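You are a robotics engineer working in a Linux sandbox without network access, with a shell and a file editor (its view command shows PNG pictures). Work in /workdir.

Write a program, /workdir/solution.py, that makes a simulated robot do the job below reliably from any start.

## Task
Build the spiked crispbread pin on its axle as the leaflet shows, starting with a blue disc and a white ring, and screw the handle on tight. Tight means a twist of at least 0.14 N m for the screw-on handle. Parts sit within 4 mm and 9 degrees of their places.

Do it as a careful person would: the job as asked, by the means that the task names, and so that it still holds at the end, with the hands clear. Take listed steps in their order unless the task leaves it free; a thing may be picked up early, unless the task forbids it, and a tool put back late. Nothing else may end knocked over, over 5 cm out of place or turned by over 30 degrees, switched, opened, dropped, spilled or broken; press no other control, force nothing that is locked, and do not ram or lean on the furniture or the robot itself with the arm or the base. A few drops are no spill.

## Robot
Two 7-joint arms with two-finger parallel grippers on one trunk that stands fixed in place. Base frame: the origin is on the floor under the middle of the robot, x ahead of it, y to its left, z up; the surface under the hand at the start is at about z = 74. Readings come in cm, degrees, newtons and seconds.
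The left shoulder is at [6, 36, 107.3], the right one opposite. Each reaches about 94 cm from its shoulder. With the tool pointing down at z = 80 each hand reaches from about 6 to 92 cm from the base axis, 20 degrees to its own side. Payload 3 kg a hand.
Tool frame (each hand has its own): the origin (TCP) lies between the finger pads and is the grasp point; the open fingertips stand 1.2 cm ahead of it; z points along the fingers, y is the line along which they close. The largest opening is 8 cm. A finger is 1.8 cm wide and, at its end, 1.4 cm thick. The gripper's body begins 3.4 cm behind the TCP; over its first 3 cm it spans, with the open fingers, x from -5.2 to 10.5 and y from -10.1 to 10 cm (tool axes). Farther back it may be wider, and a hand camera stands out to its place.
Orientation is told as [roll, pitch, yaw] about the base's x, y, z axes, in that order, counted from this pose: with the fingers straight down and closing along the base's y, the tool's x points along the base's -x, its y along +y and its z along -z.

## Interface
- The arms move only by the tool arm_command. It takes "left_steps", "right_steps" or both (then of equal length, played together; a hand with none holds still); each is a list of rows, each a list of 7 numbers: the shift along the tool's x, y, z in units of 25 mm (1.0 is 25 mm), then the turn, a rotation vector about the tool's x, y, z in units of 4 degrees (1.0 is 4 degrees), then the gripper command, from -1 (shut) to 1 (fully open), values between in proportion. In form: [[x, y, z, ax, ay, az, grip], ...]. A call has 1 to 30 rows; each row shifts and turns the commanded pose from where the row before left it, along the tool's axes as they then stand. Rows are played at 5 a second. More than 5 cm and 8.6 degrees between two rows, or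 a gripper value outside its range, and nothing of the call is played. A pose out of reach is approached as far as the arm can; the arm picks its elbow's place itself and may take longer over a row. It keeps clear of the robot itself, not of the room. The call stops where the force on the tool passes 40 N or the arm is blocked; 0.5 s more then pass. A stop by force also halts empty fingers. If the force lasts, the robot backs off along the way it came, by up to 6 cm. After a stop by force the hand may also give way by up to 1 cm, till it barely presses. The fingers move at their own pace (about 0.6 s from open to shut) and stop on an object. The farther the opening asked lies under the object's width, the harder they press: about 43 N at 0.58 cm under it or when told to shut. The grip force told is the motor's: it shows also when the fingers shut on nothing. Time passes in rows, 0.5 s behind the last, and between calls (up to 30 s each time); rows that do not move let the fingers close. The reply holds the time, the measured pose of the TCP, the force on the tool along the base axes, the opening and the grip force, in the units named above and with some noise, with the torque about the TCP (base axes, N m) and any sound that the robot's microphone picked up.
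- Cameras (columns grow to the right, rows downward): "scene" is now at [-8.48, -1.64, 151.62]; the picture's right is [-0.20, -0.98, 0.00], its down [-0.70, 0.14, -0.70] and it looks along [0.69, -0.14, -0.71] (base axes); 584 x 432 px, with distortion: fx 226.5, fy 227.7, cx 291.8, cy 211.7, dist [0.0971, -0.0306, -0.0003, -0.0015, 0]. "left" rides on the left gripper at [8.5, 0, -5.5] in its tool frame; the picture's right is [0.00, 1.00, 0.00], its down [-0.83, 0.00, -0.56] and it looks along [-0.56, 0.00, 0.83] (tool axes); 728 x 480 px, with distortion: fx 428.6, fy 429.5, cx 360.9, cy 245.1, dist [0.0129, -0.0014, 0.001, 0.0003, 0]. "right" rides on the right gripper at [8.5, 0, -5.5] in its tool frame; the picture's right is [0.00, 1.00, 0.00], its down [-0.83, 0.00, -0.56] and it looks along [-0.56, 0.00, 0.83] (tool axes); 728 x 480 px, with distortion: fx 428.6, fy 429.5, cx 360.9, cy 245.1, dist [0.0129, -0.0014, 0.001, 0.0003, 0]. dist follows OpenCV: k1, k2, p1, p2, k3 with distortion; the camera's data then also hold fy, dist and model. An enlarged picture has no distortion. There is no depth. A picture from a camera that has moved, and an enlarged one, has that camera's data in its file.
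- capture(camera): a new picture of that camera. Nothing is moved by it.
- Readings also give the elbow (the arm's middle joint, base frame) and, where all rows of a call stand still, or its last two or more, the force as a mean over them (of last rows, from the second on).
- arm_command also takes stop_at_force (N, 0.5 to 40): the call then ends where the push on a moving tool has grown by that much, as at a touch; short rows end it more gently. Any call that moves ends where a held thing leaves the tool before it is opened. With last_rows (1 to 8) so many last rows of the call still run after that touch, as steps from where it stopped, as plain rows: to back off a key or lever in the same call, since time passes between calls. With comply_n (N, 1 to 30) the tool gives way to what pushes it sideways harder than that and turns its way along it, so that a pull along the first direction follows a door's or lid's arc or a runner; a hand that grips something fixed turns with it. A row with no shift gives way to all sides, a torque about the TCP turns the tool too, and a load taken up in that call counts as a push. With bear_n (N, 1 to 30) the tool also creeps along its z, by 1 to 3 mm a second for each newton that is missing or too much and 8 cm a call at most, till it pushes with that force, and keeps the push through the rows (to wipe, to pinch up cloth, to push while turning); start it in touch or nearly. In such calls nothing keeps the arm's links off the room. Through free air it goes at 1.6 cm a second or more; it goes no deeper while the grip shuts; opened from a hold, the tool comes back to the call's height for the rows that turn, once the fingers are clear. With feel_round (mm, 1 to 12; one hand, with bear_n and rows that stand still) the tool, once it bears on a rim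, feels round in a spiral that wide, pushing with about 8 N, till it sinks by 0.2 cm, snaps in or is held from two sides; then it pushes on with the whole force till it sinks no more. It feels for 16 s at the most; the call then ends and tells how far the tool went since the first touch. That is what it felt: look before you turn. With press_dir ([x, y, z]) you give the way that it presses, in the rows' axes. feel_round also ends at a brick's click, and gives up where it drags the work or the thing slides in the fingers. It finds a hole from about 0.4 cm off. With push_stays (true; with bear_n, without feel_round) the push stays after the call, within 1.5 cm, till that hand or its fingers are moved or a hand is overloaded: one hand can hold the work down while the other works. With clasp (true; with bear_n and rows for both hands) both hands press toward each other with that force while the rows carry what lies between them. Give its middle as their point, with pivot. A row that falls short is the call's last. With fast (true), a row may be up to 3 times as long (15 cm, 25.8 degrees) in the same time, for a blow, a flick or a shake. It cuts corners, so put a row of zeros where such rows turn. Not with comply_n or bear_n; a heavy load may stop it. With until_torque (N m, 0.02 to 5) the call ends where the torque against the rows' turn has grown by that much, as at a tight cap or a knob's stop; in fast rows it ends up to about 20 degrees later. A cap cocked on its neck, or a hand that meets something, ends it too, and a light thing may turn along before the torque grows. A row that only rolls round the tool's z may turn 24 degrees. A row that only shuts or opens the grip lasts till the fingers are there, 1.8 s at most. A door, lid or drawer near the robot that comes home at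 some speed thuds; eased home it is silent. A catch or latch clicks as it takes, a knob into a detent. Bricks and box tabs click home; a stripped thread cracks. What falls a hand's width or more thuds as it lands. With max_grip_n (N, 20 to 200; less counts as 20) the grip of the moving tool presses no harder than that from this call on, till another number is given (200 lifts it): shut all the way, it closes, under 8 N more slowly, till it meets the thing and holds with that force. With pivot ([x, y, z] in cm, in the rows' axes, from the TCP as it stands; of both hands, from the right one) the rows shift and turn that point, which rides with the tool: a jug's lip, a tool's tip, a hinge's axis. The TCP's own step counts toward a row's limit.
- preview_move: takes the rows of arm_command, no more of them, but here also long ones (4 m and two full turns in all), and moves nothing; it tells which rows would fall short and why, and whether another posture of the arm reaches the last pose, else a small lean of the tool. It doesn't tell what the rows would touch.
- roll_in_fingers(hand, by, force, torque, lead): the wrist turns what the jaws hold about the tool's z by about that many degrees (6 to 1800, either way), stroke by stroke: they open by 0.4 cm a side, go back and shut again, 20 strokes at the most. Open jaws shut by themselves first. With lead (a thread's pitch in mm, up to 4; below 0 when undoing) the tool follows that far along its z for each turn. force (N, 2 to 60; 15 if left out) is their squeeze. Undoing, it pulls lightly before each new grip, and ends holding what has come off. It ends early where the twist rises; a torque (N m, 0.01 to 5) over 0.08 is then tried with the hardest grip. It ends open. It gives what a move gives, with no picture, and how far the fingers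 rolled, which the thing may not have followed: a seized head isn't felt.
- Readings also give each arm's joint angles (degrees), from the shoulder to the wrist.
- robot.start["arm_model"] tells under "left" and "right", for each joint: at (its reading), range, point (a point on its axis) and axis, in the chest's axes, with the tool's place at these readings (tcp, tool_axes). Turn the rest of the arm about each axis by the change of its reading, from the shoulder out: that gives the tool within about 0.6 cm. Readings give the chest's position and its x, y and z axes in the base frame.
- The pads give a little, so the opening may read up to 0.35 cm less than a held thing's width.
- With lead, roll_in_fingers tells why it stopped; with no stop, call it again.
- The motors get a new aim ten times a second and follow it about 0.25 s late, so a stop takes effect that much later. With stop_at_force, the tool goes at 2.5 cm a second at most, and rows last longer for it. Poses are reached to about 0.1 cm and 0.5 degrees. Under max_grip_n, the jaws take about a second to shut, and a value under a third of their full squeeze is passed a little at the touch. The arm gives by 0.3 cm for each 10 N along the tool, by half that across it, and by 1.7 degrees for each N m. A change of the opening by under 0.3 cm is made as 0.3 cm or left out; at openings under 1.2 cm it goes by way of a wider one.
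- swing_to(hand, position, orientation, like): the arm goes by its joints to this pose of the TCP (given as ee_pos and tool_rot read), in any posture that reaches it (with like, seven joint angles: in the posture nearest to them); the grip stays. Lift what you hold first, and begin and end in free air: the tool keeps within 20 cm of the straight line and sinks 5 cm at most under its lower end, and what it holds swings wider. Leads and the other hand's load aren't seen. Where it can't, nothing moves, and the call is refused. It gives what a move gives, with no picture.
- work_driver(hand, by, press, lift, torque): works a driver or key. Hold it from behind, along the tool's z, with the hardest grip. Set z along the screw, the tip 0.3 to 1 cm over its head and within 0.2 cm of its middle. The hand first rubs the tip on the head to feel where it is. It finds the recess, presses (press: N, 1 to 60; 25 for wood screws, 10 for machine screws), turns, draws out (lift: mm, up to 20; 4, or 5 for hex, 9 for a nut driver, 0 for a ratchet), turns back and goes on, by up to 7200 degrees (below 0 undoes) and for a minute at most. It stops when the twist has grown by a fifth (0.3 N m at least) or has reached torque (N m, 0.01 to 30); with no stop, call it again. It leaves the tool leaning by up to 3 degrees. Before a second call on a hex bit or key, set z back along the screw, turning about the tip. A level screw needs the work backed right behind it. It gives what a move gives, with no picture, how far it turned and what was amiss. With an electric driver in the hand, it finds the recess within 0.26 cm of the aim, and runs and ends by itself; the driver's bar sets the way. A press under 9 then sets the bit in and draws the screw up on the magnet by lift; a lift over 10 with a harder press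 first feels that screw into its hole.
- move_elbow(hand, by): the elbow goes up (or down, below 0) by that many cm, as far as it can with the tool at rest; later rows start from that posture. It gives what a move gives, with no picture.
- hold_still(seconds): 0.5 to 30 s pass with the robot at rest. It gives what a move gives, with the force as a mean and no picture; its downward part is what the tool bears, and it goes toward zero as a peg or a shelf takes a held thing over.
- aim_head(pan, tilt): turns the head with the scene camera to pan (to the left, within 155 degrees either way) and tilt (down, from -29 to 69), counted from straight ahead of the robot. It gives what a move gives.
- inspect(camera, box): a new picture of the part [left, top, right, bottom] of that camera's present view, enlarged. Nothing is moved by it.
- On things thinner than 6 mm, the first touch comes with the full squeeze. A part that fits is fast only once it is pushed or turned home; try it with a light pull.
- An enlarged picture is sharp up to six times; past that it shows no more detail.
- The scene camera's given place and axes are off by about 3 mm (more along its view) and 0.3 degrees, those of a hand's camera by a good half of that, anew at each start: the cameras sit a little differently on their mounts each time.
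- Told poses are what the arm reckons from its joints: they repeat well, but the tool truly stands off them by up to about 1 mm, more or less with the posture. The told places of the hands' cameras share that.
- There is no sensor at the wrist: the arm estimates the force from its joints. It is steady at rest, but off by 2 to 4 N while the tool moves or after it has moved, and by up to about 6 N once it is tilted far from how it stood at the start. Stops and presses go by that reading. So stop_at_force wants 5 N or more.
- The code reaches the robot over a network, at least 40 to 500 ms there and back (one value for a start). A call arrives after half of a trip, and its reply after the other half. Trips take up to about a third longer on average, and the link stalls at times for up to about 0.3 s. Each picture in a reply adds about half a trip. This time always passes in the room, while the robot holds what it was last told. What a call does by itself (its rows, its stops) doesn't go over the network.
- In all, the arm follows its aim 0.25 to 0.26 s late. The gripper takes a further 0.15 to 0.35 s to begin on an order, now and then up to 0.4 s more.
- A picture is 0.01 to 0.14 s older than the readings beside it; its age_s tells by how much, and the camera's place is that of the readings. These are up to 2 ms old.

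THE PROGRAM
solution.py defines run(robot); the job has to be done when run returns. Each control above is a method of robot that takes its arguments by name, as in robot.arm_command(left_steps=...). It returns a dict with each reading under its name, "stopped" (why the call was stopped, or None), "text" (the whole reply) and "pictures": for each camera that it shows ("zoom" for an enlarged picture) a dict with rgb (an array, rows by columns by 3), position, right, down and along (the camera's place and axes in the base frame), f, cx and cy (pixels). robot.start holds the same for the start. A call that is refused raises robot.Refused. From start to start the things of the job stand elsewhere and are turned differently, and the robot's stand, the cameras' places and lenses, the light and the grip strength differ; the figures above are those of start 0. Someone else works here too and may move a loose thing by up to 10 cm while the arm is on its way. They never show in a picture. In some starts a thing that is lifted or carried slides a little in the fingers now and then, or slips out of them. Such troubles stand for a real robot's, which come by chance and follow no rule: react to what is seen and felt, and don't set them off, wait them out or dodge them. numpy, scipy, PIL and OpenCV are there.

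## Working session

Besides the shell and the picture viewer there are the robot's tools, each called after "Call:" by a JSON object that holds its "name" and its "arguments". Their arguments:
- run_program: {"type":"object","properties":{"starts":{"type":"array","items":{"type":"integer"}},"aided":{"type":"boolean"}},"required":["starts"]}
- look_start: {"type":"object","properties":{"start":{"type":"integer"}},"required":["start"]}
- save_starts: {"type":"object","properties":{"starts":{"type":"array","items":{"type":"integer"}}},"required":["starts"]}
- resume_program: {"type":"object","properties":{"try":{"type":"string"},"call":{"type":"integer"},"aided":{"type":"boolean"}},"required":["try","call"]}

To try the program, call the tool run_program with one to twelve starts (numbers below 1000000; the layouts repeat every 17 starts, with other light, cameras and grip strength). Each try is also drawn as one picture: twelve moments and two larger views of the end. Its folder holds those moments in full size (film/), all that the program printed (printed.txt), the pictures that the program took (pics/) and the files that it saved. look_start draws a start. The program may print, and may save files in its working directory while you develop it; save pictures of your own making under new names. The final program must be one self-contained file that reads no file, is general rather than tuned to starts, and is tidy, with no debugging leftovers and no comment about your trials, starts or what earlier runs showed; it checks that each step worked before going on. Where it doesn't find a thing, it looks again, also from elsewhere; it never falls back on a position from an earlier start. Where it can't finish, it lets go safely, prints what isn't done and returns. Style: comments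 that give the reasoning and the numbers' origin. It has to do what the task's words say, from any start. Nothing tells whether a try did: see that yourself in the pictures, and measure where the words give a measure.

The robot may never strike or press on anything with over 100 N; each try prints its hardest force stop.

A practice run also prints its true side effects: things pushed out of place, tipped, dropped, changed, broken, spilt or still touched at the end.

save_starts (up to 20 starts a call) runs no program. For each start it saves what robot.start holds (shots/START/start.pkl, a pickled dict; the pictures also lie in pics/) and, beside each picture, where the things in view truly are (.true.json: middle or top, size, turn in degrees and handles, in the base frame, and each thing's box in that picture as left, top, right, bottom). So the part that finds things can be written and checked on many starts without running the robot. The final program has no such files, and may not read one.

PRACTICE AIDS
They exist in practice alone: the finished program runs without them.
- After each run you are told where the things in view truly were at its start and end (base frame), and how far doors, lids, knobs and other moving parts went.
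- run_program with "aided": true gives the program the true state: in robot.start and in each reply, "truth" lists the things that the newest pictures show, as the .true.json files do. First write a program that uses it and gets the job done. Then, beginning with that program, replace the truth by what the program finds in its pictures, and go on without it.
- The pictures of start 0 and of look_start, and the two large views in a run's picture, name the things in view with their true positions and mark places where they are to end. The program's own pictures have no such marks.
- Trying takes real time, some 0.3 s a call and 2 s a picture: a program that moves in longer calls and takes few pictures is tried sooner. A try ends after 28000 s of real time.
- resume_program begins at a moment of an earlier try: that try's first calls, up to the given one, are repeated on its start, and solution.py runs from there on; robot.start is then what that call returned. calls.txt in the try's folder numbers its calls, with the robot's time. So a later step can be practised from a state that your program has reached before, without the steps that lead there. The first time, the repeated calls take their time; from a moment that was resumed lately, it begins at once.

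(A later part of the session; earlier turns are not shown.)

```bash
cd /workdir; ls; cat dev/p1.py
```

```text
build.sh
dev
pics
runs
shots
solution.py
start0
"""Builds the spiked crispbread pin on its axle and screws the handle on.

The hand cameras find the stand, the leaflet and the loose parts by fitting the
parts' outlines to the edges in the pictures. Each part is gripped from above,
measured in the fingers and threaded onto the axle. Parts that no upright hand
can get at are first dragged or carried into the open. The handle is stood on
its ferrule, taken again from above and screwed on in half turns.

Units: cm, degrees, N, N m. Places are in the base frame unless said otherwise.
"""
import copy
import itertools
from dataclasses import dataclass

import cv2
import numpy as np
from scipy import ndimage
from scipy.spatial.transform import Rotation

# ---------------------------------------------------------------- the job

# The leaflet's steps, from the collar upward; the handle follows.
ORDER = ["disc", "white", "spacer", "green", "spacer", "white", "spacer",
         "green", "spacer", "white", "spacer", "green", "disc"]
RINGS = ("white", "green")

# Sizes of the kit, measured in close-up pictures.
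RADIUS = {"disc": 2.9, "spacer": 1.8, "white": 2.9, "green": 2.9, "handle": 1.6}
THICK = {"disc": 0.9, "spacer": 0.9, "white": 1.1, "green": 1.1}
HUB = 2.1                                 # radius of a ring without its spikes
FIRST_SPIKE = {"white": 0, "green": 15}   # from a flat of the square hole; 12 spikes
HANDLE_LENGTH, HANDLE_FLATS, HANDLE_BROAD = 7.0, 2.0, 2.8
BLOCK = np.array([3.5, 4.0, 5.0])         # the stand's half depth, half width, height
TABS = np.array([1.2, 6.2, 0.6])          # its two bolted tabs, likewise
COLLAR_TOP, SHAFT_TOP, STUD_TOP = 7.8, 20.4, 22.0     # over the table
LEAFLET_WIDTH, LEAFLET_HEIGHT, LEAFLET_LEAN = 42.0, 29.0, 0.32

TABLE = 74.0                              # given with the robot; felt anew at each grasp
WORK_AREA = (26, 100, -57, 57)            # x and y of the table top that the arms cover

# ---------------------------------------------------------------- poses

X, Y, Z = np.eye(3)
FINGERS_DOWN = np.diag([-1.0, 1.0, -1.0])   # the tool's axes at roll, pitch, yaw 0


def turn(axis, degrees):
    """Rotation matrix, or a stack of them for an array of angles."""
    return Rotation.from_rotvec(np.multiply.outer(np.radians(degrees), axis)).as_matrix()


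def tool_axes(yaw, tilt=0.0):
    """Fingers down, turned by yaw; a positive tilt raises the camera's side."""
    return turn(Z, yaw) @ turn(Y, tilt) @ FINGERS_DOWN


def times(matrices, vectors):
    return (matrices @ vectors[..., None])[..., 0]


def length(vectors):
    return np.linalg.norm(vectors, axis=-1)


def azimuth(vector):
    return np.degrees(np.arctan2(vector[..., 1], vector[..., 0]))


def wrap(angle, period):
    return (angle + period / 2) % period - period / 2


def grid(*axes):
    """All combinations of the given values, one flat array for each argument."""
    return [a.ravel() for a in np.meshgrid(*axes, indexing="ij")]


@dataclass
class Pose:
    p: np.ndarray
    R: np.ndarray

    def __call__(self, points):
        return points @ self.R.T + self.p

    def __matmul__(self, other):
        return Pose(self(other.p), self.R @ other.R)

    def __add__(self, shift):
        return Pose(self.p + shift, self.R)

    def inverse(self):
        return Pose(-self.p @ self.R, self.R.T)

    def turn_to(self, other):
        """Rotation vector (degrees, own axes) that leads to the other pose."""
        return Rotation.from_matrix(self.R.T @ other.R).as_rotvec(degrees=True)

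    def toward(self, other, share):
        rotation = Rotation.from_rotvec(share * self.turn_to(other), degrees=True)
        return Pose(self.p + share * (other.p - self.p), self.R @ rotation.as_matrix())


def tool_yaw(tool):
    return wrap(azimuth(tool.R[:, 1]) - 90, 360)


def level(x, y, z, yaw=0.0):
    return Pose(np.array([x, y, z], float), turn(Z, yaw))

# ---------------------------------------------------------------- shapes


@dataclass
class Shape:
    solids: list            # convex pieces, each as the points whose hull it is
    creases: list           # visible edges inside the silhouette, as chains of points
    stacked: bool = False   # pieces of unlike colour along z: the nearer shows against the farther

    def hides(self, one, other, eye):
        """Whether one piece covers the other's outline, seen from eye (shape's frame)."""
        gap = [abs(eye[2] - np.clip(eye[2], self.solids[i][:, 2].min(), self.solids[i][:, 2].max()))
               for i in (one, other)]
        return one != other and (not self.stacked or gap[0] < gap[1])


def circle(radius, z, count=48):
    a = np.linspace(0, 2 * np.pi, count + 1)
    return np.stack([radius * np.cos(a), radius * np.sin(a), np.full_like(a, z)], 1)


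def square(half, z):
    return np.array([[1, 1, 0], [-1, 1, 0], [-1, -1, 0], [1, -1, 0], [1, 1, 0]]) * half + z * Z


def cuboid(xs, ys, zs):
    return np.array(list(itertools.product(xs, ys, zs)), float)


def puck(radius, low, high, chamfer=0.07):
    return np.vstack([circle(radius - chamfer, low), circle(radius, low + chamfer),
                      circle(radius, high - chamfer), circle(radius - chamfer, high)])


def ring_shape(kind):
    cone = np.vstack([circle(0.36, 2.08, 12), circle(0.13, 2.88, 12)]) @ turn(Y, 90).T
    spikes = [cone @ turn(Z, FIRST_SPIKE[kind] + a).T for a in range(0, 360, 30)]
    return Shape([puck(HUB, -0.55, 0.55)] + spikes, [circle(HUB - 0.03, 0.52)])


def handle_shape():
    """Origin in the middle, z from the ferrule to the top, y across the flats."""
    def section(inset, z):
        corner = circle(0.75 - inset, z, 16)
        middles = cuboid((-0.65, 0.65), (-0.25, 0.25), (0,))
        return (corner + middles[:, None]).reshape(-1, 3)
    grip = np.vstack([section(0, -3.2), section(0, 3.1), section(0.2, 3.5)])
    return Shape([grip, puck(1.6, -3.5, -3.2, 0.04)], [], True)


def finger_solids(width):
    """The two fingers in the tool frame, a little larger than they are."""
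    inner = width / 2 - 0.05
    one = [cuboid((-0.95, 0.95), (inner, inner + 1.6), (-0.6, 1.15)),
           np.vstack([cuboid((-1, 1), (inner + 0.8, inner + 1.7), (-0.6,)),
                      cuboid((-1.2, 1.2), (inner + 0.8, inner + 3.2), (-3.4,))])]
    return one + [solid * [1, -1, 1] for solid in one]


def pad_shape(width):
    """The borders of the black finger pads that the hand's own camera sees."""
    one = [np.array(line) + width / 2 * Y for line in PAD_BORDERS]
    return Shape([], one + [line * [1, -1, 1] for line in one])


# Tool frame, y from the pad's face; the mean of what many hand cameras show.
PAD_BORDERS = [[(0.67, 1.00, 1.19), (0.67, 0.01, 1.16)],
               [(0.88, 0.99, 0.85), (0.88, 0.965, -0.50)],
               [(0.85, 0.835, -0.54), (-0.88, 0.85, -0.525), (-0.88, 0.015, -0.505), (-0.88, 0.02, 0.15)]]
SHAPES = {"disc": Shape([puck(2.9, -0.45, 0.45)], []),
          "spacer": Shape([puck(1.8, -0.45, 0.45)], []),
          "white": ring_shape("white"), "green": ring_shape("green"),
          "handle": handle_shape()}
SQUARE_HOLE = Shape([], [square(0.70, 0.55), square(0.55, 0.40)])
BLOCK_TOP = square(BLOCK, 0) + BLOCK[2] * Z
STAND = Shape([BLOCK_TOP, puck(1.6, COLLAR_TOP - 0.3, COLLAR_TOP, 0.03),
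               cuboid((-0.5, 0.5), (-0.5, 0.5), (COLLAR_TOP, SHAFT_TOP)),
               puck(0.3, SHAFT_TOP, STUD_TOP, 0.09)], [], True)

# ---------------------------------------------------------------- pictures


def inside(hull, points, margin):
    """Which points lie in the convex polygon grown by the margin (pixels)."""
    side = np.roll(hull, -1, 0) - hull
    outward = side[:, ::-1] * [1, -1] / np.maximum(length(side), 1e-9)[:, None]
    return (points @ outward.T - (hull * outward).sum(1)).max(1) < margin


class View:
    """An undistorted picture of a hand camera, with the camera's and the tool's pose."""

    def __init__(self, picture, told_mount, mount, width):
        self.tool = camera_pose(picture) @ told_mount.inverse()
        self.camera = self.tool @ mount
        self.width = width
        self.f = picture["f"]
        self.centre = np.array([picture["cx"], picture["cy"]])
        lens = np.array([[self.f, 0, self.centre[0]], [0, self.f, self.centre[1]], [0, 0, 1]])
        real = lens.copy()
        real[1, 1] = picture.get("fy", self.f)
        self.size = picture["rgb"].shape[1::-1]
        maps = cv2.initUndistortRectifyMap(real, np.array(picture.get("dist", np.zeros(5))),
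                                           None, lens, self.size, cv2.CV_32FC1)
        rgb = cv2.remap(picture["rgb"].astype(np.float32), *maps, cv2.INTER_LINEAR,
                        borderMode=cv2.BORDER_REPLICATE)
        # The table is grey and fills most of a picture: its colour is the colour cast.
        rgb = cv2.GaussianBlur(rgb, (0, 0), 0.7) + 4
        self.rgb = rgb / np.median(rgb / rgb.mean(2, keepdims=True), (0, 1))
        self.blinds = [self.blind(self.tool(solid)) for solid in finger_solids(width)]

    def without(self, solids):
        """The same view, blind also where these solids are."""
        view = copy.copy(self)
        view.blinds = self.blinds + [self.blind(solid) for solid in solids]
        return view

    def in_tool_frame(self):
        view = copy.copy(self)
        view.camera, view.tool = self.tool.inverse() @ self.camera, level(0, 0, 0)
        return view

    def area(self, hulls):
        mask = np.zeros(self.size[::-1], np.uint8)
        for hull in hulls:
            cv2.fillConvexPoly(mask, np.round(hull).astype(np.int32), 1)
        return mask

    def depth(self, points):
        return np.maximum((points - self.camera.p) @ self.camera.R[:, 2], 0.5)

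    def project(self, points):
        across = (points - self.camera.p) @ self.camera.R[:, :2]
        return self.centre + self.f * across / self.depth(points)[..., None]

    def hull(self, points):
        return cv2.convexHull(self.project(points).astype(np.float32))[:, 0]

    def blind(self, solid):
        """The solid's outline in the picture, and the depth from which on it hides things."""
        return self.hull(solid), self.depth(solid).min()

    def hidden(self):
        return self.area(hull for hull, _ in self.blinds)

    def shows(self, points):
        pixels = self.project(points)
        seen = ((pixels > 3) & (pixels < np.array(self.size) - 4)).all(1)
        for hull, depth in self.blinds:
            seen &= ~(inside(hull, pixels, 1) & (self.depth(points) > depth))
        return seen

    def sample(self, pixels):
        """Colours at a two-dimensional array of pixel places."""
        return cv2.remap(self.rgb, pixels.astype(np.float32), None, cv2.INTER_LINEAR,
                         borderMode=cv2.BORDER_REPLICATE)

    def outline(self, shape, pose, spacing=3.0):
        """Points (shape's frame) on the edges in view, their normals in the picture,
        and the share of the whole outline that they make up."""
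        chains = []
        for solid in shape.solids:
            corners = cv2.convexHull(self.project(pose(solid)).astype(np.float32), returnPoints=False)[:, 0]
            chains.append(solid[np.append(corners, corners[0])])
        hulls = [self.project(pose(chain[:-1])) for chain in chains]
        eye = pose.inverse()(self.camera.p)
        points, normals = [], []
        for index, chain in enumerate(chains + shape.creases):
            steps = np.diff(self.project(pose(chain)), axis=0)
            way = np.append(0, np.cumsum(length(steps) + 1e-9))
            at = np.arange(spacing / 2, min(way[-1], 3000), spacing)
            step = steps[np.searchsorted(way, at) - 1]
            spots = np.stack([np.interp(at, way, column) for column in chain.T], 1)
            free = np.ones(len(at), bool)
            if index < len(hulls):
                pixels = self.project(pose(spots))
                for other, hull in enumerate(hulls):
                    if shape.hides(other, index, eye):
                        free &= ~inside(hull, pixels, 1)
            points.append(spots[free])
            normals.append((step[:, ::-1] * [1, -1] / length(step)[:, None])[free])
        points, normals = np.vstack(points), np.vstack(normals)
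        seen = self.shows(pose(points))
        return points[seen], normals[seen], seen.sum() / max(len(seen), 1)

    def contrast(self, pixels, normals, offsets):
        """Colour change per pixel along the normals, relative to the brightness there."""
        places = pixels[:, None] + normals[:, None] * offsets[..., None]
        before, after = (self.sample(places + way * normals[:, None]) for way in (-0.75, 0.75))
        change = after - before
        grey = change.mean(2, keepdims=True)
        # Shadows change the brightness only, so a change of hue counts three times.
        size = length(grey + 3 * (change - grey)) / np.sqrt(3) / 1.5
        return size / (before.mean((1, 2))[:, None] + 20)


def camera_pose(picture):
    return Pose(np.array(picture["position"]),
                np.stack([picture["right"], picture["down"], picture["along"]], 1))


EDGE = 0.02     # contrast of an edge; grain and the table's marbling stay near 0.01


def fit(views, shape, guess, play, reach=0.3):
    """Moves the shape's outline onto the nearest edges in the views.

    play: how far (cm along, degrees about the base axes) the pose may be off the
    guess; 0 holds it. reach: how far (cm) from the outline an edge is looked for.
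    Returns the pose and how well it is borne out, from 0 to 1.
    """
    play = np.append(play[:3], np.radians(play[3:]))
    pose, moved = guess, np.zeros(6)
    for span in reach * np.array([1, 0.7, 0.45, 0.3, 0.2]):
        rows, gaps, weights = [], [], []
        for view in views:
            points, normals, _ = view.outline(shape, pose)
            if len(points) < 12:
                continue
            points = pose(points)
            pixels, scale = view.project(points), view.f / view.depth(points)
            steps = np.linspace(-1, 1, 25)
            limit = np.maximum(span * scale, 2.5)
            contrast = view.contrast(pixels, normals, limit[:, None] * steps)
            is_peak = (contrast[:, 1:-1] >= contrast[:, :-2]) & (contrast[:, 1:-1] > contrast[:, 2:])
            merit = is_peak * np.sqrt(contrast[:, 1:-1]) * (1 - 0.5 * steps[1:-1] ** 2)
            best = merit.argmax(1)
            found = merit.max(1) > 0
            gaps.append(steps[best + 1] * limit / scale)
            weights.append(found * np.minimum(contrast[np.arange(len(best)), best + 1] / (2 * EDGE), 1) ** 2)
            slope = ((pixels - view.centre) * normals).sum(1) / view.f
            push = np.column_stack([normals, -slope]) @ view.camera.R.T
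            rows.append(np.hstack([push, np.cross(points - pose.p, push)]) * play)
        if not rows:
            return guess, 0.0
        rows, gaps, weights = np.vstack(rows), np.hstack(gaps), np.hstack(weights)
        # Neighbouring edge points err alike, so all of them count as 40 of 0.3 mm each.
        weights = weights * 40 / len(weights) / 0.03 ** 2
        step = np.zeros(6)
        for _ in range(5):
            robust = weights / (1 + ((gaps - rows @ step) / (0.4 * span)) ** 2) ** 2
            step = np.linalg.solve((rows.T * robust) @ rows + np.eye(6), (rows.T * robust) @ gaps - moved)
        moved += step
        step *= play
        pose = Pose(pose.p + step[:3], Rotation.from_rotvec(step[3:]).as_matrix() @ pose.R)
    return pose, np.mean([support(view, shape, pose) for view in views])


def support(view, shape, pose):
    """Share of the outline in view that lies on an edge; 0 if most of it is hidden."""
    points, normals, share = view.outline(shape, pose)
    if share < 0.35:
        return 0.0
    offsets = np.tile(np.arange(-4.0, 5), (len(points), 1))
    contrast = view.contrast(view.project(pose(points)), normals, offsets)
    on, beside = contrast[:, 3:6].max(1), contrast[:, [0, 1, 7, 8]].mean(1)
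    return np.mean(np.clip((on - beside) / EDGE, 0, 1))


def best_fit(view, shape, guesses, play, reach=0.3, keep=3):
    """Fits from the few most promising guesses and returns the best result."""
    guesses = sorted(guesses, key=lambda guess: -support(view, shape, guess))[:keep]
    return max((fit([view], shape, guess, play, reach) for guess in guesses), key=lambda result: result[1])


def true_mount(view):
    """The camera's pose in the tool frame, from where it sees its own finger pads.

    The told mount is off by about 2 mm, more than a ring's spikes allow on the pads.
    """
    pads = pad_shape(view.width)
    corners = np.vstack(pads.creases).reshape(2, -1, 3)
    black = view.tool((0.85 * corners + 0.15 * corners.mean(1, keepdims=True)).reshape(-1, 3))
    shifts = np.stack(grid(*[np.linspace(-0.7, 0.7, 21)] * 3), 1)
    darkest = shifts[view.sample(view.project(black + shifts[:, None])).mean((1, 2)).argmin()]
    unblinded = copy.copy(view)
    unblinded.blinds = []
    tool, quality = fit([unblinded], pads, view.tool + darkest, [0.5] * 3 + [0.25] * 3, 0.25)
    return tool.inverse() @ view.camera, quality

# ---------------------------------------------------------------- finding things


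@dataclass(eq=False)
class Part:
    kind: str
    pose: Pose
    distance: float     # from the camera that placed it; nearer is truer


def colours(rgb):
    """Which pixels have each part's colour. The limits lie halfway between the logarithms
    of red/green and blue/green that the parts and the grey table show."""
    red, blue = np.log(rgb[..., 0] / rgb[..., 1]), np.log(rgb[..., 2] / rgb[..., 1])
    yellow = (red > 0) & (blue < -0.45 - 0.9 * red)
    return {"disc": (red < -0.15) & (blue > 0.12),
            "green": (red < -0.17) & (blue < -0.17),
            "white": (abs(red) < 0.15) & (abs(blue) < 0.2),
            "spacer": yellow,
            "wood": (red > 0.14) & (blue < -0.12) & ~yellow}


class Plan:
    """A view redrawn as seen from straight above, true to scale at the height z."""
    SCALE = 7       # pixels to the cm: four across the narrow end of a spike

    def __init__(self, view, z):
        x, y = np.meshgrid(np.arange(*WORK_AREA[:2], 1 / self.SCALE),
                           np.arange(*WORK_AREA[2:], 1 / self.SCALE), indexing="ij")
        points = np.stack([x, y, np.full_like(x, z)], -1)
        pixels = view.project(points).astype(np.float32)
        seen = cv2.remap(1 - view.hidden(), pixels, None, cv2.INTER_NEAREST) & (view.depth(points) > 2)
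        left, top, width, height = cv2.boundingRect(seen)
        cut = np.s_[top:top + max(height, 2), left:left + max(width, 2)]
        self.points, self.seen, self.rgb = points[cut], seen[cut] > 0, view.sample(pixels[cut])
        self.colours = {name: mask & self.seen for name, mask in colours(self.rgb).items()}

    def over_band(self, image, inner, outer, waves=0):
        """Mean over a ring round each place; with waves, of the pattern that repeats so often."""
        reach = int(outer * self.SCALE) + 1
        x, y = np.mgrid[-reach:reach + 1, -reach:reach + 1] / self.SCALE
        band = (np.hypot(x, y) >= inner) & (np.hypot(x, y) <= outer)
        if not waves:
            return cv2.filter2D(image.astype(np.float32), -1, band / band.sum())
        wave = np.exp(1j * waves * np.arctan2(y, x))
        kernel = band * (wave - wave[band].mean()) / band.sum()
        return cv2.filter2D(image, -1, kernel.real) + 1j * cv2.filter2D(image, -1, kernel.imag)

    def peaks(self, score, least):
        score = score + 1e-4 * cv2.GaussianBlur(score, (0, 0), 3)
        top = (score == ndimage.maximum_filter(score, 2 * self.SCALE + 1)) & (score > least)
        return sorted(zip(*np.nonzero(top)), key=lambda place: -score[place])[:16]

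    def wood_patches(self):
        """The points of each wood-coloured patch, with its area in square cm."""
        mask = cv2.morphologyEx(self.colours["wood"].astype(np.uint8), cv2.MORPH_OPEN, np.ones((5, 5)))
        count, labels = cv2.connectedComponents(mask)
        patches = [self.points[labels == label] for label in range(1, count)]
        return [(patch, len(patch) / self.SCALE ** 2) for patch in patches]


def has_colour(view, kind, pose):
    """Whether a part at this pose shows the colour of its kind; a flat one, on its top face."""
    if kind == "handle":
        return brown_match(view, pose) > 0.5
    face = pose(circle(1.4, THICK[kind] / 2))
    pixels = view.project(face[view.shows(face)])
    return len(pixels) > 10 and colours(view.sample(pixels[None]))[kind].mean() > 0.55


def turn_to_hole(view, pose):
    """The spikes repeat every 30 degrees; the square hole tells which of three turns is true."""
    turns = [pose @ level(0, 0, 0, yaw) for yaw in (0, 30, 60)]
    return max(turns, key=lambda turned: hole_contrast(view, turned))


def hole_contrast(view, pose):
    points, normals, _ = view.outline(SQUARE_HOLE, pose, spacing=1.0)
    if not len(points):
        return 0.0
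    offsets = np.tile([-1.0, 0, 1], (len(points), 1))
    return np.sqrt(view.contrast(view.project(pose(points)), normals, offsets)).mean()


def lying_handle(middle, heading, roll):
    """It rests on the ferrule's rim and its far end, so that end dips a little."""
    half_height = np.hypot(1.4 * np.cos(np.radians(roll)), 1.0 * np.sin(np.radians(roll)))
    dip = np.degrees((1.6 - half_height) / 6.3)
    return Pose(np.array([middle[0], middle[1], TABLE + (1.6 + half_height) / 2]),
                turn(Z, heading) @ turn(Y, 90 + dip) @ turn(Z, roll))


ON_TABLE = [1, 1, 0.05, 0, 0, 15]       # the play of a part that lies flat


def brown_match(view, pose):
    """Overlap of the brown in the picture with the handle's grip at this pose, 0 to 1.
    The grey ferrule leaves little of an edge on the grey table, but it covers the brown."""
    shape = SHAPES["handle"]
    grip, ferrule = (view.area([view.hull(pose(solid))]) for solid in shape.solids)
    near = cv2.dilate(grip | ferrule, np.ones((15, 15))) > view.hidden()
    if shape.hides(1, 0, pose.inverse()(view.camera.p)):
        grip = grip > ferrule
    expected, brown = grip[near] > 0, colours(view.rgb[near])["wood"]
    return (expected & brown).sum() / max((expected | brown).sum(), 1)


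def find_handle(view, patch):
    """Fits the handle to a brown patch: lying either way round and on any side, or standing."""
    middle = patch.mean(0)
    heading = azimuth(np.linalg.svd((patch - middle)[:, :2], full_matrices=False)[2][0])
    sight = middle - view.camera.p
    foot = view.camera.p + sight * (TABLE + 3.5 - view.camera.p[2]) / sight[2]
    ways = [lying_handle(middle, heading + end, roll) for end in (0, 180) for roll in (0, 90)]
    ways += [level(*foot, yaw) for yaw in (0, 60, 120)]
    results = []
    for way in ways:
        shifted = [way + shift * way.R[:, 2] * [1, 1, 0] for shift in (0, -0.6, -1.2)]
        pose = max(shifted, key=lambda guess: brown_match(view, guess))
        pose, _ = fit([view], SHAPES["handle"], pose, [1, 1, 0.05, 0, 0, 30], 0.8)
        pose, quality = fit([view], SHAPES["handle"], pose, [1, 1, 0.1, 2, 2, 20])
        results.append((pose, quality, brown_match(view, pose)))
    return max(results, key=lambda result: result[1] + 2 * result[2])[:2]


def find_parts(view):
    """The loose parts that the view shows on the table."""
    plan = Plan(view, TABLE + 0.7)
    found = []
    for kind in ("disc", "spacer"):
        radius, mask = RADIUS[kind], plan.colours[kind]
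        score = plan.over_band(mask, 1.0, radius) - plan.over_band(mask, radius + 0.1, radius + 0.8)
        for place in plan.peaks(score, 0.4):
            guess = level(*plan.points[place][:2], TABLE + THICK[kind] / 2)
            found.append((kind, *fit([view], SHAPES[kind], guess, ON_TABLE[:5] + [0], 0.5)))

    # White differs too little from the table's sheen, so rings are found by their twelve spikes.
    logs = np.log(plan.rgb)
    for kind, image in (("white", logs.mean(2)), ("green", 2 * logs[..., 1] - logs[..., 0] - logs[..., 2])):
        spikes = plan.over_band(image, 2.25, 2.8, waves=12)
        spread = plan.over_band(image ** 2, 2.25, 2.8) - plan.over_band(image, 2.25, 2.8) ** 2
        score = abs(spikes) / np.sqrt(spread + 0.002) * (plan.over_band(plan.colours[kind], 1, 1.9) > 0.7)
        for place in plan.peaks(score, 0.2):
            yaw = np.degrees(np.angle(spikes[place])) / 12 - FIRST_SPIKE[kind]
            guesses = [level(*plan.points[place][:2], TABLE + 0.55, yaw + half) for half in (0, 15)]
            pose, quality = best_fit(view, SHAPES[kind], guesses, ON_TABLE, keep=1)
            found.append((kind, turn_to_hole(view, pose), quality))

    found = [(kind, pose, quality) for kind, pose, quality in found if has_colour(view, kind, pose)]
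    found += [("handle", *find_handle(view, patch)) for patch, area in plan.wood_patches() if 7 < area < 45]
    parts = []
    for kind, pose, quality in sorted(found, key=lambda result: -result[2]):
        if quality > GOOD_FIT and all(length(pose.p - part.pose.p) > 2.5 for part in parts):
            parts.append(Part(kind, pose, length(pose.p - view.camera.p)))
    return parts


GOOD_FIT = 0.55


def find_stand(view):
    """The stand's pose on the table and how well it fits; None if no block is in view."""
    results = []
    for patch, area in Plan(view, TABLE + BLOCK[2]).wood_patches():
        if 25 < area < 130:
            guesses = [level(*(patch.mean(0)[:2] + shift), TABLE)
                       for shift in zip(*grid(*[np.arange(-3.5, 3.6, 0.35)] * 2))]
            results.append(best_fit(view, STAND, guesses, [1, 1, 0, 0, 0, 3], 0.5, keep=5))
    return max(results, key=lambda result: result[1], default=None)


def leaflet_face(across, up):
    """A point of the leaflet's face in its frame, whose origin is the middle of its foot."""
    return np.stack([LEAFLET_LEAN * up, across, up], -1)


def find_leaflet(views, stand):
    """Where the bright sheet begins: along its foot and up the lower parts of its sides."""
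    half = LEAFLET_WIDTH / 2
    along, up = np.linspace(-half + 1, half - 1, 21), np.linspace(1, 8, 8)
    rim = np.vstack([leaflet_face(along, 0 * along), leaflet_face(0 * up - half, up), leaflet_face(0 * up + half, up)])
    inward = np.vstack([leaflet_face(0 * along, 1 + 0 * along), np.tile(Y, (8, 1)), np.tile(-Y, (8, 1))])
    best = np.array([stand.p[0] + 23, stand.p[1], 0])
    for spans, counts in (((14, 24, 12), (41, 49, 13)), ((1, 1.5, 2), (11, 11, 9))):
        tries = best + np.stack(grid(*[np.linspace(-s, s, n) for s, n in zip(spans, counts)]), 1)
        axes, feet = turn(Z, tries[:, 2]), np.column_stack([tries[:, :2], np.full(len(tries), TABLE)])
        total, seen_count = 0, 0
        for view in views:
            bright, seen = [], True
            for depth in (0.3, 1.2, 2.0, -0.4, -1.2, -2.0):
                pixels = view.project(feet[:, None] + (rim + depth * inward) @ axes.transpose(0, 2, 1))
                bright.append(np.log(view.sample(pixels).max(2)))
                seen = seen & ((pixels > 0) & (pixels < view.size)).all(2)
            step = np.minimum(bright[0], np.max(bright[1:3], 0)) - np.max(bright[3:], 0)
            total, seen_count = total + (np.clip(step / 0.2, 0, 1) * seen).sum(1), seen_count + seen.sum(1)
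        best = tries[total.argmax()]
    return level(*best[:2], TABLE, best[2]), total.max() / max(seen_count[total.argmax()], 1)


def stand_solids(stand, stack_top):
    solids = [cuboid(*zip(-BLOCK * [1, 1, 0] - 0.3, BLOCK + 0.3)), puck(0.9, 0, STUD_TOP + 0.3),
              puck(3.2, COLLAR_TOP - 0.5, stack_top - TABLE + 0.3)]
    return [stand(solid) for solid in solids]


def leaflet_solid(leaflet):
    return leaflet(leaflet_face(*grid([-LEAFLET_WIDTH / 2, LEAFLET_WIDTH / 2], [-0.3, 12])))
```

```bash
cd /workdir; cat dev/p2.py
```

```text
# ---------------------------------------------------------------- the arms and the room

# The arm as spheres, checked against pictures of it. The wrist's: (toward the robot's
# middle, back along the forearm, radius). The others: (x, y, z in the tool frame, radius),
# a finger's y counted from its pad.
WRIST_SPHERES = [(-1, 0, 5), (2.5, 0, 5.3), (5.5, 0, 5.3), (8.3, 0, 5.2), (9, 6, 4.2),
                 (9, 10, 3.7), (8, 14, 3.7), (5, 18, 5), (0, 22, 6), (0, 28, 6)]
HAND_SPHERES = ([(0, 0, -back, 4.7) for back in (12, 15, 18, 21, 24)]
                + [(0, y, z, r) for y in np.linspace(-8.3, 8.3, 9) for z, r in ((-5.6, 2.4), (-8.6, 2.8))]
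                + [(-3.8, 0, -5.9, 2.1), (-3.8, 0, -7.6, 2.1), (9.2, 0, -6.4, 1.8), (6.5, 0, -7.8, 1.2),
                   (0, 7.2, -12.5, 3.2), (0, -7.2, -12.5, 3.2)])
FINGER_SPHERES = ([(x, 0.7, z, 0.75) for x in (-0.3, 0.3) for z in (0.45, -0.4)]
                  + [(0, 1.6, -1.8, 1.1), (0, 2, -3, 1.1)])
BODY = np.s_[..., :len(WRIST_SPHERES) + len(HAND_SPHERES)]
SWIVELS = (0, 25, -25, 50)      # third joint: swings the elbow, and the thick wrist with it

FINGER_TIP = 1.2                # ahead of the TCP
TRAVEL = TABLE + 31             # TCP height of swings: what it holds stays over the stud
HOVER = 7.0                     # there the camera's axis meets the tool's
LEAST_ROOM, ROOMY = 0.5, 3.0    # clearance that will just do, and that is plenty


class Arm:
    """Kinematics of one arm. Every method takes a whole batch of postures."""

    def __init__(self, name, start):
        model = start["arm_model"][name]
        chest = Pose(np.array(start["chest position"]), np.array(start["chest axes"]).T)
        self.side = 1 if name == "left" else -1
        self.zero, self.limits = np.array(model["at"]), np.array(model["range"])
        self.points, self.axes = chest(np.array(model["point"])), np.array(model["axis"]) @ chest.R.T
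        self.axes /= length(self.axes)[:, None]
        axes = Rotation.from_matrix(np.array(model["tool_axes"]).T).as_matrix()
        self.tool = chest @ Pose(np.array(model["tcp"]), axes)
        self.shoulder = self.points[0]

    def forward(self, q):
        """TCP, tool axes, and a point on and the direction of each joint's axis."""
        R, shift = np.tile(np.eye(3), (len(q), 1, 1)), np.zeros((len(q), 3))
        points, axes = [], []
        for i in range(7):
            points.append(R @ self.points[i] + shift)
            axes.append(R @ self.axes[i])
            R = R @ turn(self.axes[i], q[:, i] - self.zero[i])
            shift = points[-1] - R @ self.points[i]
        return R @ self.tool.p + shift, R @ self.tool.R, np.stack(points, 1), np.stack(axes, 1)

    def solve(self, p, R, q, rounds=4, free=np.ones(7)):
        """The postures nearest to q that reach the poses, and which of them the joints allow."""
        for _ in range(rounds):
            tcp, axes, points, lines = self.forward(q)
            twist = Rotation.from_matrix(R @ axes.transpose(0, 2, 1)).as_rotvec()
            error = np.hstack([(p - tcp) / 100, 0.3 * twist])
            effect = np.concatenate([np.cross(lines, tcp[:, None] - points) / 100, 0.3 * lines], 2) * free[:, None]
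            damped = effect.transpose(0, 2, 1) @ effect + 1e-5 * np.eye(6)
            step = np.degrees(times(effect, np.linalg.solve(damped, error[..., None])[..., 0]))
            q = q + step / np.maximum(1, abs(step).max(1, keepdims=True) / 25)
            q[:, 3] = np.maximum(q[:, 3], 30)       # the elbow is straight at about 27 degrees
        allowed = ((q > self.limits[:, 0] + 6) & (q < self.limits[:, 1] - 6)).all(1) & (q[:, 3] > 36)
        return q, allowed & (length(error) < 1e-3)

    def posture(self, p, R, swivel):
        """Elbow-up postures for the poses, with the third joint at swivel."""
        q = np.tile([0, 35.0, 0, 85, 0, 60, 0], (len(p), 1))
        heading = -self.side * azimuth(p - self.shoulder)
        yaw = azimuth(R[:, :, 1]) - 90
        middle = self.limits[6].mean()
        q[:, 0], q[:, 2] = heading - 0.7 * swivel, swivel
        q[:, 6] = middle + wrap(heading + self.side * yaw - middle, 360)
        free = np.array([1, 1, 0, 1, 1, 1, 1])
        q, _ = self.solve(p, R, q, 11, free)
        q[:, 6] = middle + wrap(q[:, 6] - middle, 360)
        q, allowed = self.solve(p, R, q, 2, free)
        return q, allowed & (self.side * p[:, 1] > -20)     # the other arm is parked beyond that

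    def spheres(self, q, width):
        tcp, axes, points, lines = self.forward(q)
        wrist, inward = points[:, 5], -self.side * lines[:, 5]
        back = lines[:, 4] * np.sign((lines[:, 4] * (points[:, 3] - wrist)).sum(1))[:, None]
        on_wrist = np.stack([wrist + a * inward + b * back for a, b, _ in WRIST_SPHERES], 1)
        on_tool = np.array(HAND_SPHERES + [(x, way * (width / 2 + y), z, r)
                                           for way in (-1, 1) for x, y, z, r in FINGER_SPHERES])
        centres = np.concatenate([on_wrist, tcp[:, None] + on_tool[:, :3] @ axes.transpose(0, 2, 1)], 1)
        return centres, np.append([r for _, _, r in WRIST_SPHERES], on_tool[:, 3])


def outside(*gaps):
    """Signed distance to a solid, from the signed distances to its pairs of faces."""
    gaps = np.stack(gaps, -1)
    return length(np.maximum(gaps, 0)) + np.minimum(gaps.max(-1), 0)


def footprint(kind, pose):
    """Middles of the upright cylinders of RADIUS[kind] that cover a part, and its top."""
    if kind == "handle":
        return pose(np.outer([-3, -1, 1, 2.5], Z)), pose.p[2] + 1.6 + 2 * abs(pose.R[2, 2])
    return pose.p[None], pose.p[2] + THICK[kind] / 2


class Room:
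    """What is known of the things on the table."""

    def __init__(self):
        self.stand = self.leaflet = None
        self.stack_top = TABLE + COLLAR_TOP
        self.parts = []

    def to_fixtures(self, points):
        """Distance to the stand with what is on it, and to the leaflet."""
        x, y, z = np.moveaxis(self.stand.inverse()(points), -1, 0)
        r, top = np.hypot(x, y), self.stack_top - TABLE
        gaps = [outside(abs(x) - a, abs(y) - b, z - c) for a, b, c in (BLOCK, TABS)]
        gaps += [outside(r - 0.7, z - STUD_TOP), outside(r - 1.6, z - COLLAR_TOP),
                 outside(r - 2.9, z - top, COLLAR_TOP - z) + 99 * (top < COLLAR_TOP + 0.1)]
        x, y, z = np.moveaxis(self.leaflet.inverse()(points), -1, 0)
        gaps.append(outside((LEAFLET_LEAN * z - x) / np.hypot(1, LEAFLET_LEAN),
                            abs(y) - LEAFLET_WIDTH / 2, z - LEAFLET_HEIGHT))
        return np.min(gaps, 0)

    def to_parts(self, points, but):
        gap = np.full(points.shape[:-1], 99.0)
        for part in self.parts:
            if part is not but:
                middles, top = footprint(part.kind, part.pose)
                for middle in middles:
                    gap = np.minimum(gap, outside(length((points - middle)[..., :2]) - RADIUS[part.kind],
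                                                  points[..., 2] - top))
        return gap

    def clearance(self, arm, q, width, but=None):
        """Room round each posture. Loose parts are light and seen closely, so their gap counts double."""
        centres, radii = arm.spheres(q, width)
        gap = np.minimum(self.to_fixtures(centres) - radii, 2 * (self.to_parts(centres, but) - radii))
        over_table = (centres[..., 2] - radii)[BODY].min(1) > TABLE + 0.5
        return np.where(over_table, np.minimum(gap.min(1), ROOMY), -1)

    def rate(self, arm, p, R, width, but):
        """Tries each tool pose with each swivel: pose index, posture and clearance of those that reach."""
        index, swivel = grid(np.flatnonzero(length((p - arm.shoulder)[:, :2]) < 94), SWIVELS)
        if not len(index):
            return index, np.zeros((0, 7)), np.zeros(0)
        q, allowed = arm.posture(p[index], R[index], swivel)
        room = np.where(allowed, self.clearance(arm, q, width, but), -1)
        return index[room > LEAST_ROOM], q[room > LEAST_ROOM], room[room > LEAST_ROOM]

    def follow(self, arm, q, shift, width, but):
        """Postures after a straight move of the tool, and the least clearance on the way."""
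        p, R = arm.forward(q)[:2]
        room = np.full(len(q), ROOMY)
        for share in np.linspace(0, 1, int(length(shift).max() / 2.5) + 2)[1:]:
            q, allowed = arm.solve(p + share * shift, R, q)
            room = np.minimum(room, np.where(allowed, self.clearance(arm, q, width, but), -1))
        return q, room

    def way_up(self, arm, q, width, but):
        """Leaves the table straight up; beyond HOVER it may draw in toward the shoulder,
        as the reach is shorter up there. Returns the postures at the top and the clearance."""
        q, low_room = self.follow(arm, q, HOVER * Z, width, but)
        p = arm.forward(q)[0]
        inward = (arm.shoulder - p) * [1, 1, 0]
        rise = np.outer(np.maximum(TRAVEL - p[:, 2], 0), Z)
        straight, room = self.follow(arm, q, rise, width, but)
        drawn_in, other_room = self.follow(arm, q, rise + 6 * inward / length(inward)[:, None], width, but)
        better = other_room > room + 0.2
        return np.where(better[:, None], drawn_in, straight), np.minimum(low_room, np.where(better, other_room, room))

    def swing_room(self, arm, q_from, q_to, width):
        """Clearance of a swing that turns all joints evenly, for the arm and what it may hold."""
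        q = np.linspace(q_from, q_to, 25)
        held = arm.forward(q)[0] - 3 * Z
        return min(self.clearance(arm, q, width).min(), self.to_fixtures(held).min() - 3)

    def hide_fixtures(self, view):
        return view.without(stand_solids(self.stand, self.stack_top) + [leaflet_solid(self.leaflet)])

    def note(self, view):
        """Takes over the parts that the view shows and forgets those that it should show but doesn't."""
        view = self.hide_fixtures(view)
        seen = []
        for new in find_parts(view):
            known = [part for part in self.parts if length(part.pose.p - new.pose.p) < 2.5]
            same = next((part for part in known if part.kind == new.kind), None)
            if same and (new.distance < same.distance + 10 or length(same.pose.p - new.pose.p) > 0.8):
                same.pose, same.distance = new.pose, new.distance
            seen.append(same or new)
            self.parts = [part for part in self.parts if part not in known] + seen[-1:]
        self.parts = [part for part in self.parts if part in seen
                      or not view.shows(circle(RADIUS[part.kind], 0) + part.pose.p).all()]
        return seen

# ---------------------------------------------------------------- planning


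@dataclass
class Way:
    """How a hand gets down to a pose: it swings to the entry posture, then moves straight."""
    hand: "Hand"
    goal: Pose
    entry: np.ndarray
    room: float
    merit: float
    shift: np.ndarray = None    # of a drag


def strain(q):
    """Cost of a posture, in cm of clearance: a swivelled elbow, a nearly straight elbow,
    or a straight wrist, where its two rolling joints line up and spin."""
    return abs(q[:, 2]) / 100 + np.clip((50 - q[:, 3]) / 30, 0, 1) + np.clip((18 - abs(q[:, 5])) / 12, 0, 1.5)


def find_way(room, hands, p, R, cost, width, but=None):
    """The best way to one of the tool poses, or None."""
    ways = []
    for hand in hands:
        index, q, gap = room.rate(hand.arm, p, R, width, but)
        price = cost[index] + strain(q) + length(p[index] - hand.arm.shoulder) / 100
        best = np.argsort(price - gap)[:24]
        if len(best):
            entry, up_gap = room.way_up(hand.arm, q[best], width, but)
            for i, top, least in zip(best, entry, np.minimum(gap[best], up_gap)):
                if least > LEAST_ROOM:
                    ways.append(Way(hand, Pose(p[index[i]], R[index[i]]), top, least, least - price[i]))
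    return max(ways, key=lambda way: way.merit, default=None)


def is_standing(pose):
    return pose.R[2, 2] > 0.9


def opening(kind):
    """Wide enough for a part seen 3 mm wrong, narrow enough to get between its neighbours."""
    return 4.6 if kind == "handle" else 2 * RADIUS[kind] + 1.2


def tip_drop(tilt):
    """How far the fingertips' rounded corners (0.65 cm from their middle) reach under the TCP."""
    return 0.95 * np.cos(np.radians(tilt)) + 0.65 * abs(np.sin(np.radians(tilt))) + 0.25


def grasps(kind, pose, only_to_move=False):
    """Tool poses (points, axes, cost) from which the part can go on to the axle."""
    if kind != "handle":
        # A ring is held by two spikes on each pad, so the jaws close midway between spikes.
        yaw = np.arange(0, 360, 30) + azimuth(pose.R[:, 0]) + FIRST_SPIKE.get(kind, 0) + 15
        if kind not in RINGS:
            yaw = np.arange(0, 360, 15)
        p = np.tile([*pose.p[:2], TABLE + FINGER_TIP + 0.1], (len(yaw), 1))
        return p, tool_axes(yaw), abs(wrap(yaw, 360)) / 400
    if is_standing(pose):
        # By its flats and deep, for a straight hold: the top ends 1 cm short of the palm.
        yaw = azimuth(pose.R[:, 0]) + np.array([0, 180])
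        return np.tile(pose(1.1 * Z), (2, 1)), tool_axes(yaw), abs(wrap(yaw, 360)) / 400
    # Taken at 45 degrees near its top, the handle stands upright with the tool at -45 degrees;
    # the hand's body and its camera then clear the table by about 1 cm.
    end, tilt, along = grid([0], [45], [2.0])
    if only_to_move:
        end, tilt, along = grid([0, 180], [0, -15, 15, 30, 42], [0, -1.5, 1.5, 2.5])
    p = pose(np.outer(along, Z))
    p[:, 2] = np.maximum(p[:, 2], TABLE + tip_drop(tilt) + 0.2)
    return p, tool_axes(azimuth(pose.R[:, 2]) + end, tilt), abs(tilt) / 100 + abs(along) / 10


def ease_of_grasp(room, hands, kind, poses, but):
    """For each pose that the part might lie in, the clearance of its best grasp."""
    sets = [grasps(kind, pose) for pose in poses]
    owner = np.concatenate([np.full(len(p), i) for i, (p, _, _) in enumerate(sets)])
    p, R = (np.concatenate([one[k] for one in sets]) for k in (0, 1))
    ease = np.full(len(poses), -1.0)
    for hand in hands:
        index, q, gap = room.rate(hand.arm, p, R, opening(kind), but)
        np.maximum.at(ease, owner[index], gap - strain(q))
    return ease


def free_spots(room, but, count=8):
    """Places on the table, in easy reach, with the most room round them."""
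    x, y = grid(np.arange(42, 66, 3), np.arange(-39, 40, 3))
    spots = np.stack([x, y, np.full(len(x), TABLE + 0.5)], 1)
    gap = np.minimum(np.minimum(room.to_parts(spots, but), room.to_fixtures(spots) - 6), 13)
    merit = gap - length(spots - [52, 0, TABLE]) / 20
    chosen = []
    for i in np.argsort(-merit):
        if gap[i] > 4.5 and len(chosen) < count and all(length(spots[i] - spot) > 7 for spot in chosen):
            chosen.append(spots[i])
    return chosen


def drag_contacts(part):
    """Tool poses (points, axes, cost) that set one open finger on top of the part."""
    yaw, tilt, finger = grid(np.arange(0, 360, 15), [0, -15, 15, 30, 42, 50], [-1, 1])
    # Rolled by 7 degrees, the idle finger passes 1.1 cm higher, over the other parts.
    R = tool_axes(yaw, tilt) @ turn(X, 7 * finger)
    corner = np.stack([-0.75 * np.sign(tilt), 5.2 * finger, np.full(len(yaw), 1.1)], 1)
    top = part.pose.p + (1.4 if part.kind == "handle" else THICK[part.kind] / 2) * Z
    # Beside the hole, where the fingertip can't wedge, and on the side that faces the robot or the open.
    offsets = [0 * X] if part.kind == "handle" else list(circle(1.35, 0, 8)[:-1])
    p = np.concatenate([top + offset - times(R, corner) for offset in offsets])
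    return p, np.tile(R, (len(offsets), 1, 1)), np.tile(abs(tilt) / 80, len(offsets))


def find_drag(room, goal_room, hands, part):
    """The best straight drag to where the part can be grasped in goal_room, or None."""
    heading, far = grid(np.arange(0, 360, 15), [4, 7, 10, 13, 17, 21])
    shifts = far[:, None] * turn(Z, heading)[:, :, 0]
    path = footprint(part.kind, part.pose)[0] + np.linspace(0.1, 1, 19)[:, None, None, None] * shifts[:, None]
    path[..., 2] = TABLE + 0.4
    to_fixtures = room.to_fixtures(path).min((0, 2)) - RADIUS[part.kind]
    to_parts = room.to_parts(path - 0.3 * Z, part).min((0, 2)) - RADIUS[part.kind]
    # Brushing another loose part aside does no harm, but is a last resort.
    cost = far / 15 + np.clip(0.5 - to_parts, 0, None) * 2
    if part.kind == "handle":
        cost += length(np.cross(shifts, part.pose.R[:, 2])) / far       # sideways it may roll over
    ease = ease_of_grasp(goal_room, hands, part.kind, [part.pose + shift for shift in shifts], part)
    # A drag that doesn't get there by itself must at least bring the part nearer to such a place.
    goals = np.vstack([shifts[ease > 1], (free_spots(room, part, 1) or [room.stand.p]) - part.pose.p])
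    left = length(shifts[:, None] - goals).min(1)
    cost += np.where(ease > 1, (ROOMY - ease) / 2, 2 + left / 4)
    possible = (to_fixtures > 0.3) & (to_parts > -1.2) & (left < length(goals).min() - 2)
    useful = sorted(np.flatnonzero(possible), key=lambda i: cost[i])[:16]
    p, R, contact_cost = drag_contacts(part)
    ways = []
    for hand in hands:
        index, q, gap = room.rate(hand.arm, p, R, 8, part)
        price = contact_cost[index] + strain(q)
        best = np.argsort(price - gap)[:150]
        if not len(best) or not useful:
            continue
        entry, up_gap = room.way_up(hand.arm, q[best], 8, part)
        for i in useful:
            end, drag_gap = room.follow(hand.arm, q[best], shifts[i], 8, part)
            least = np.min([gap[best], up_gap, drag_gap, room.follow(hand.arm, end, HOVER * Z, 8, part)[1]], 0)
            merit = np.where(least > LEAST_ROOM, least - price[best] - cost[i], -np.inf)
            k = merit.argmax()
            if least[k] > LEAST_ROOM:
                goal = Pose(p[index[best[k]]], R[index[best[k]]])
                ways.append(Way(hand, goal, entry[k], least[k], merit[k], shifts[i]))
    return max(ways, key=lambda way: way.merit, default=None)
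```

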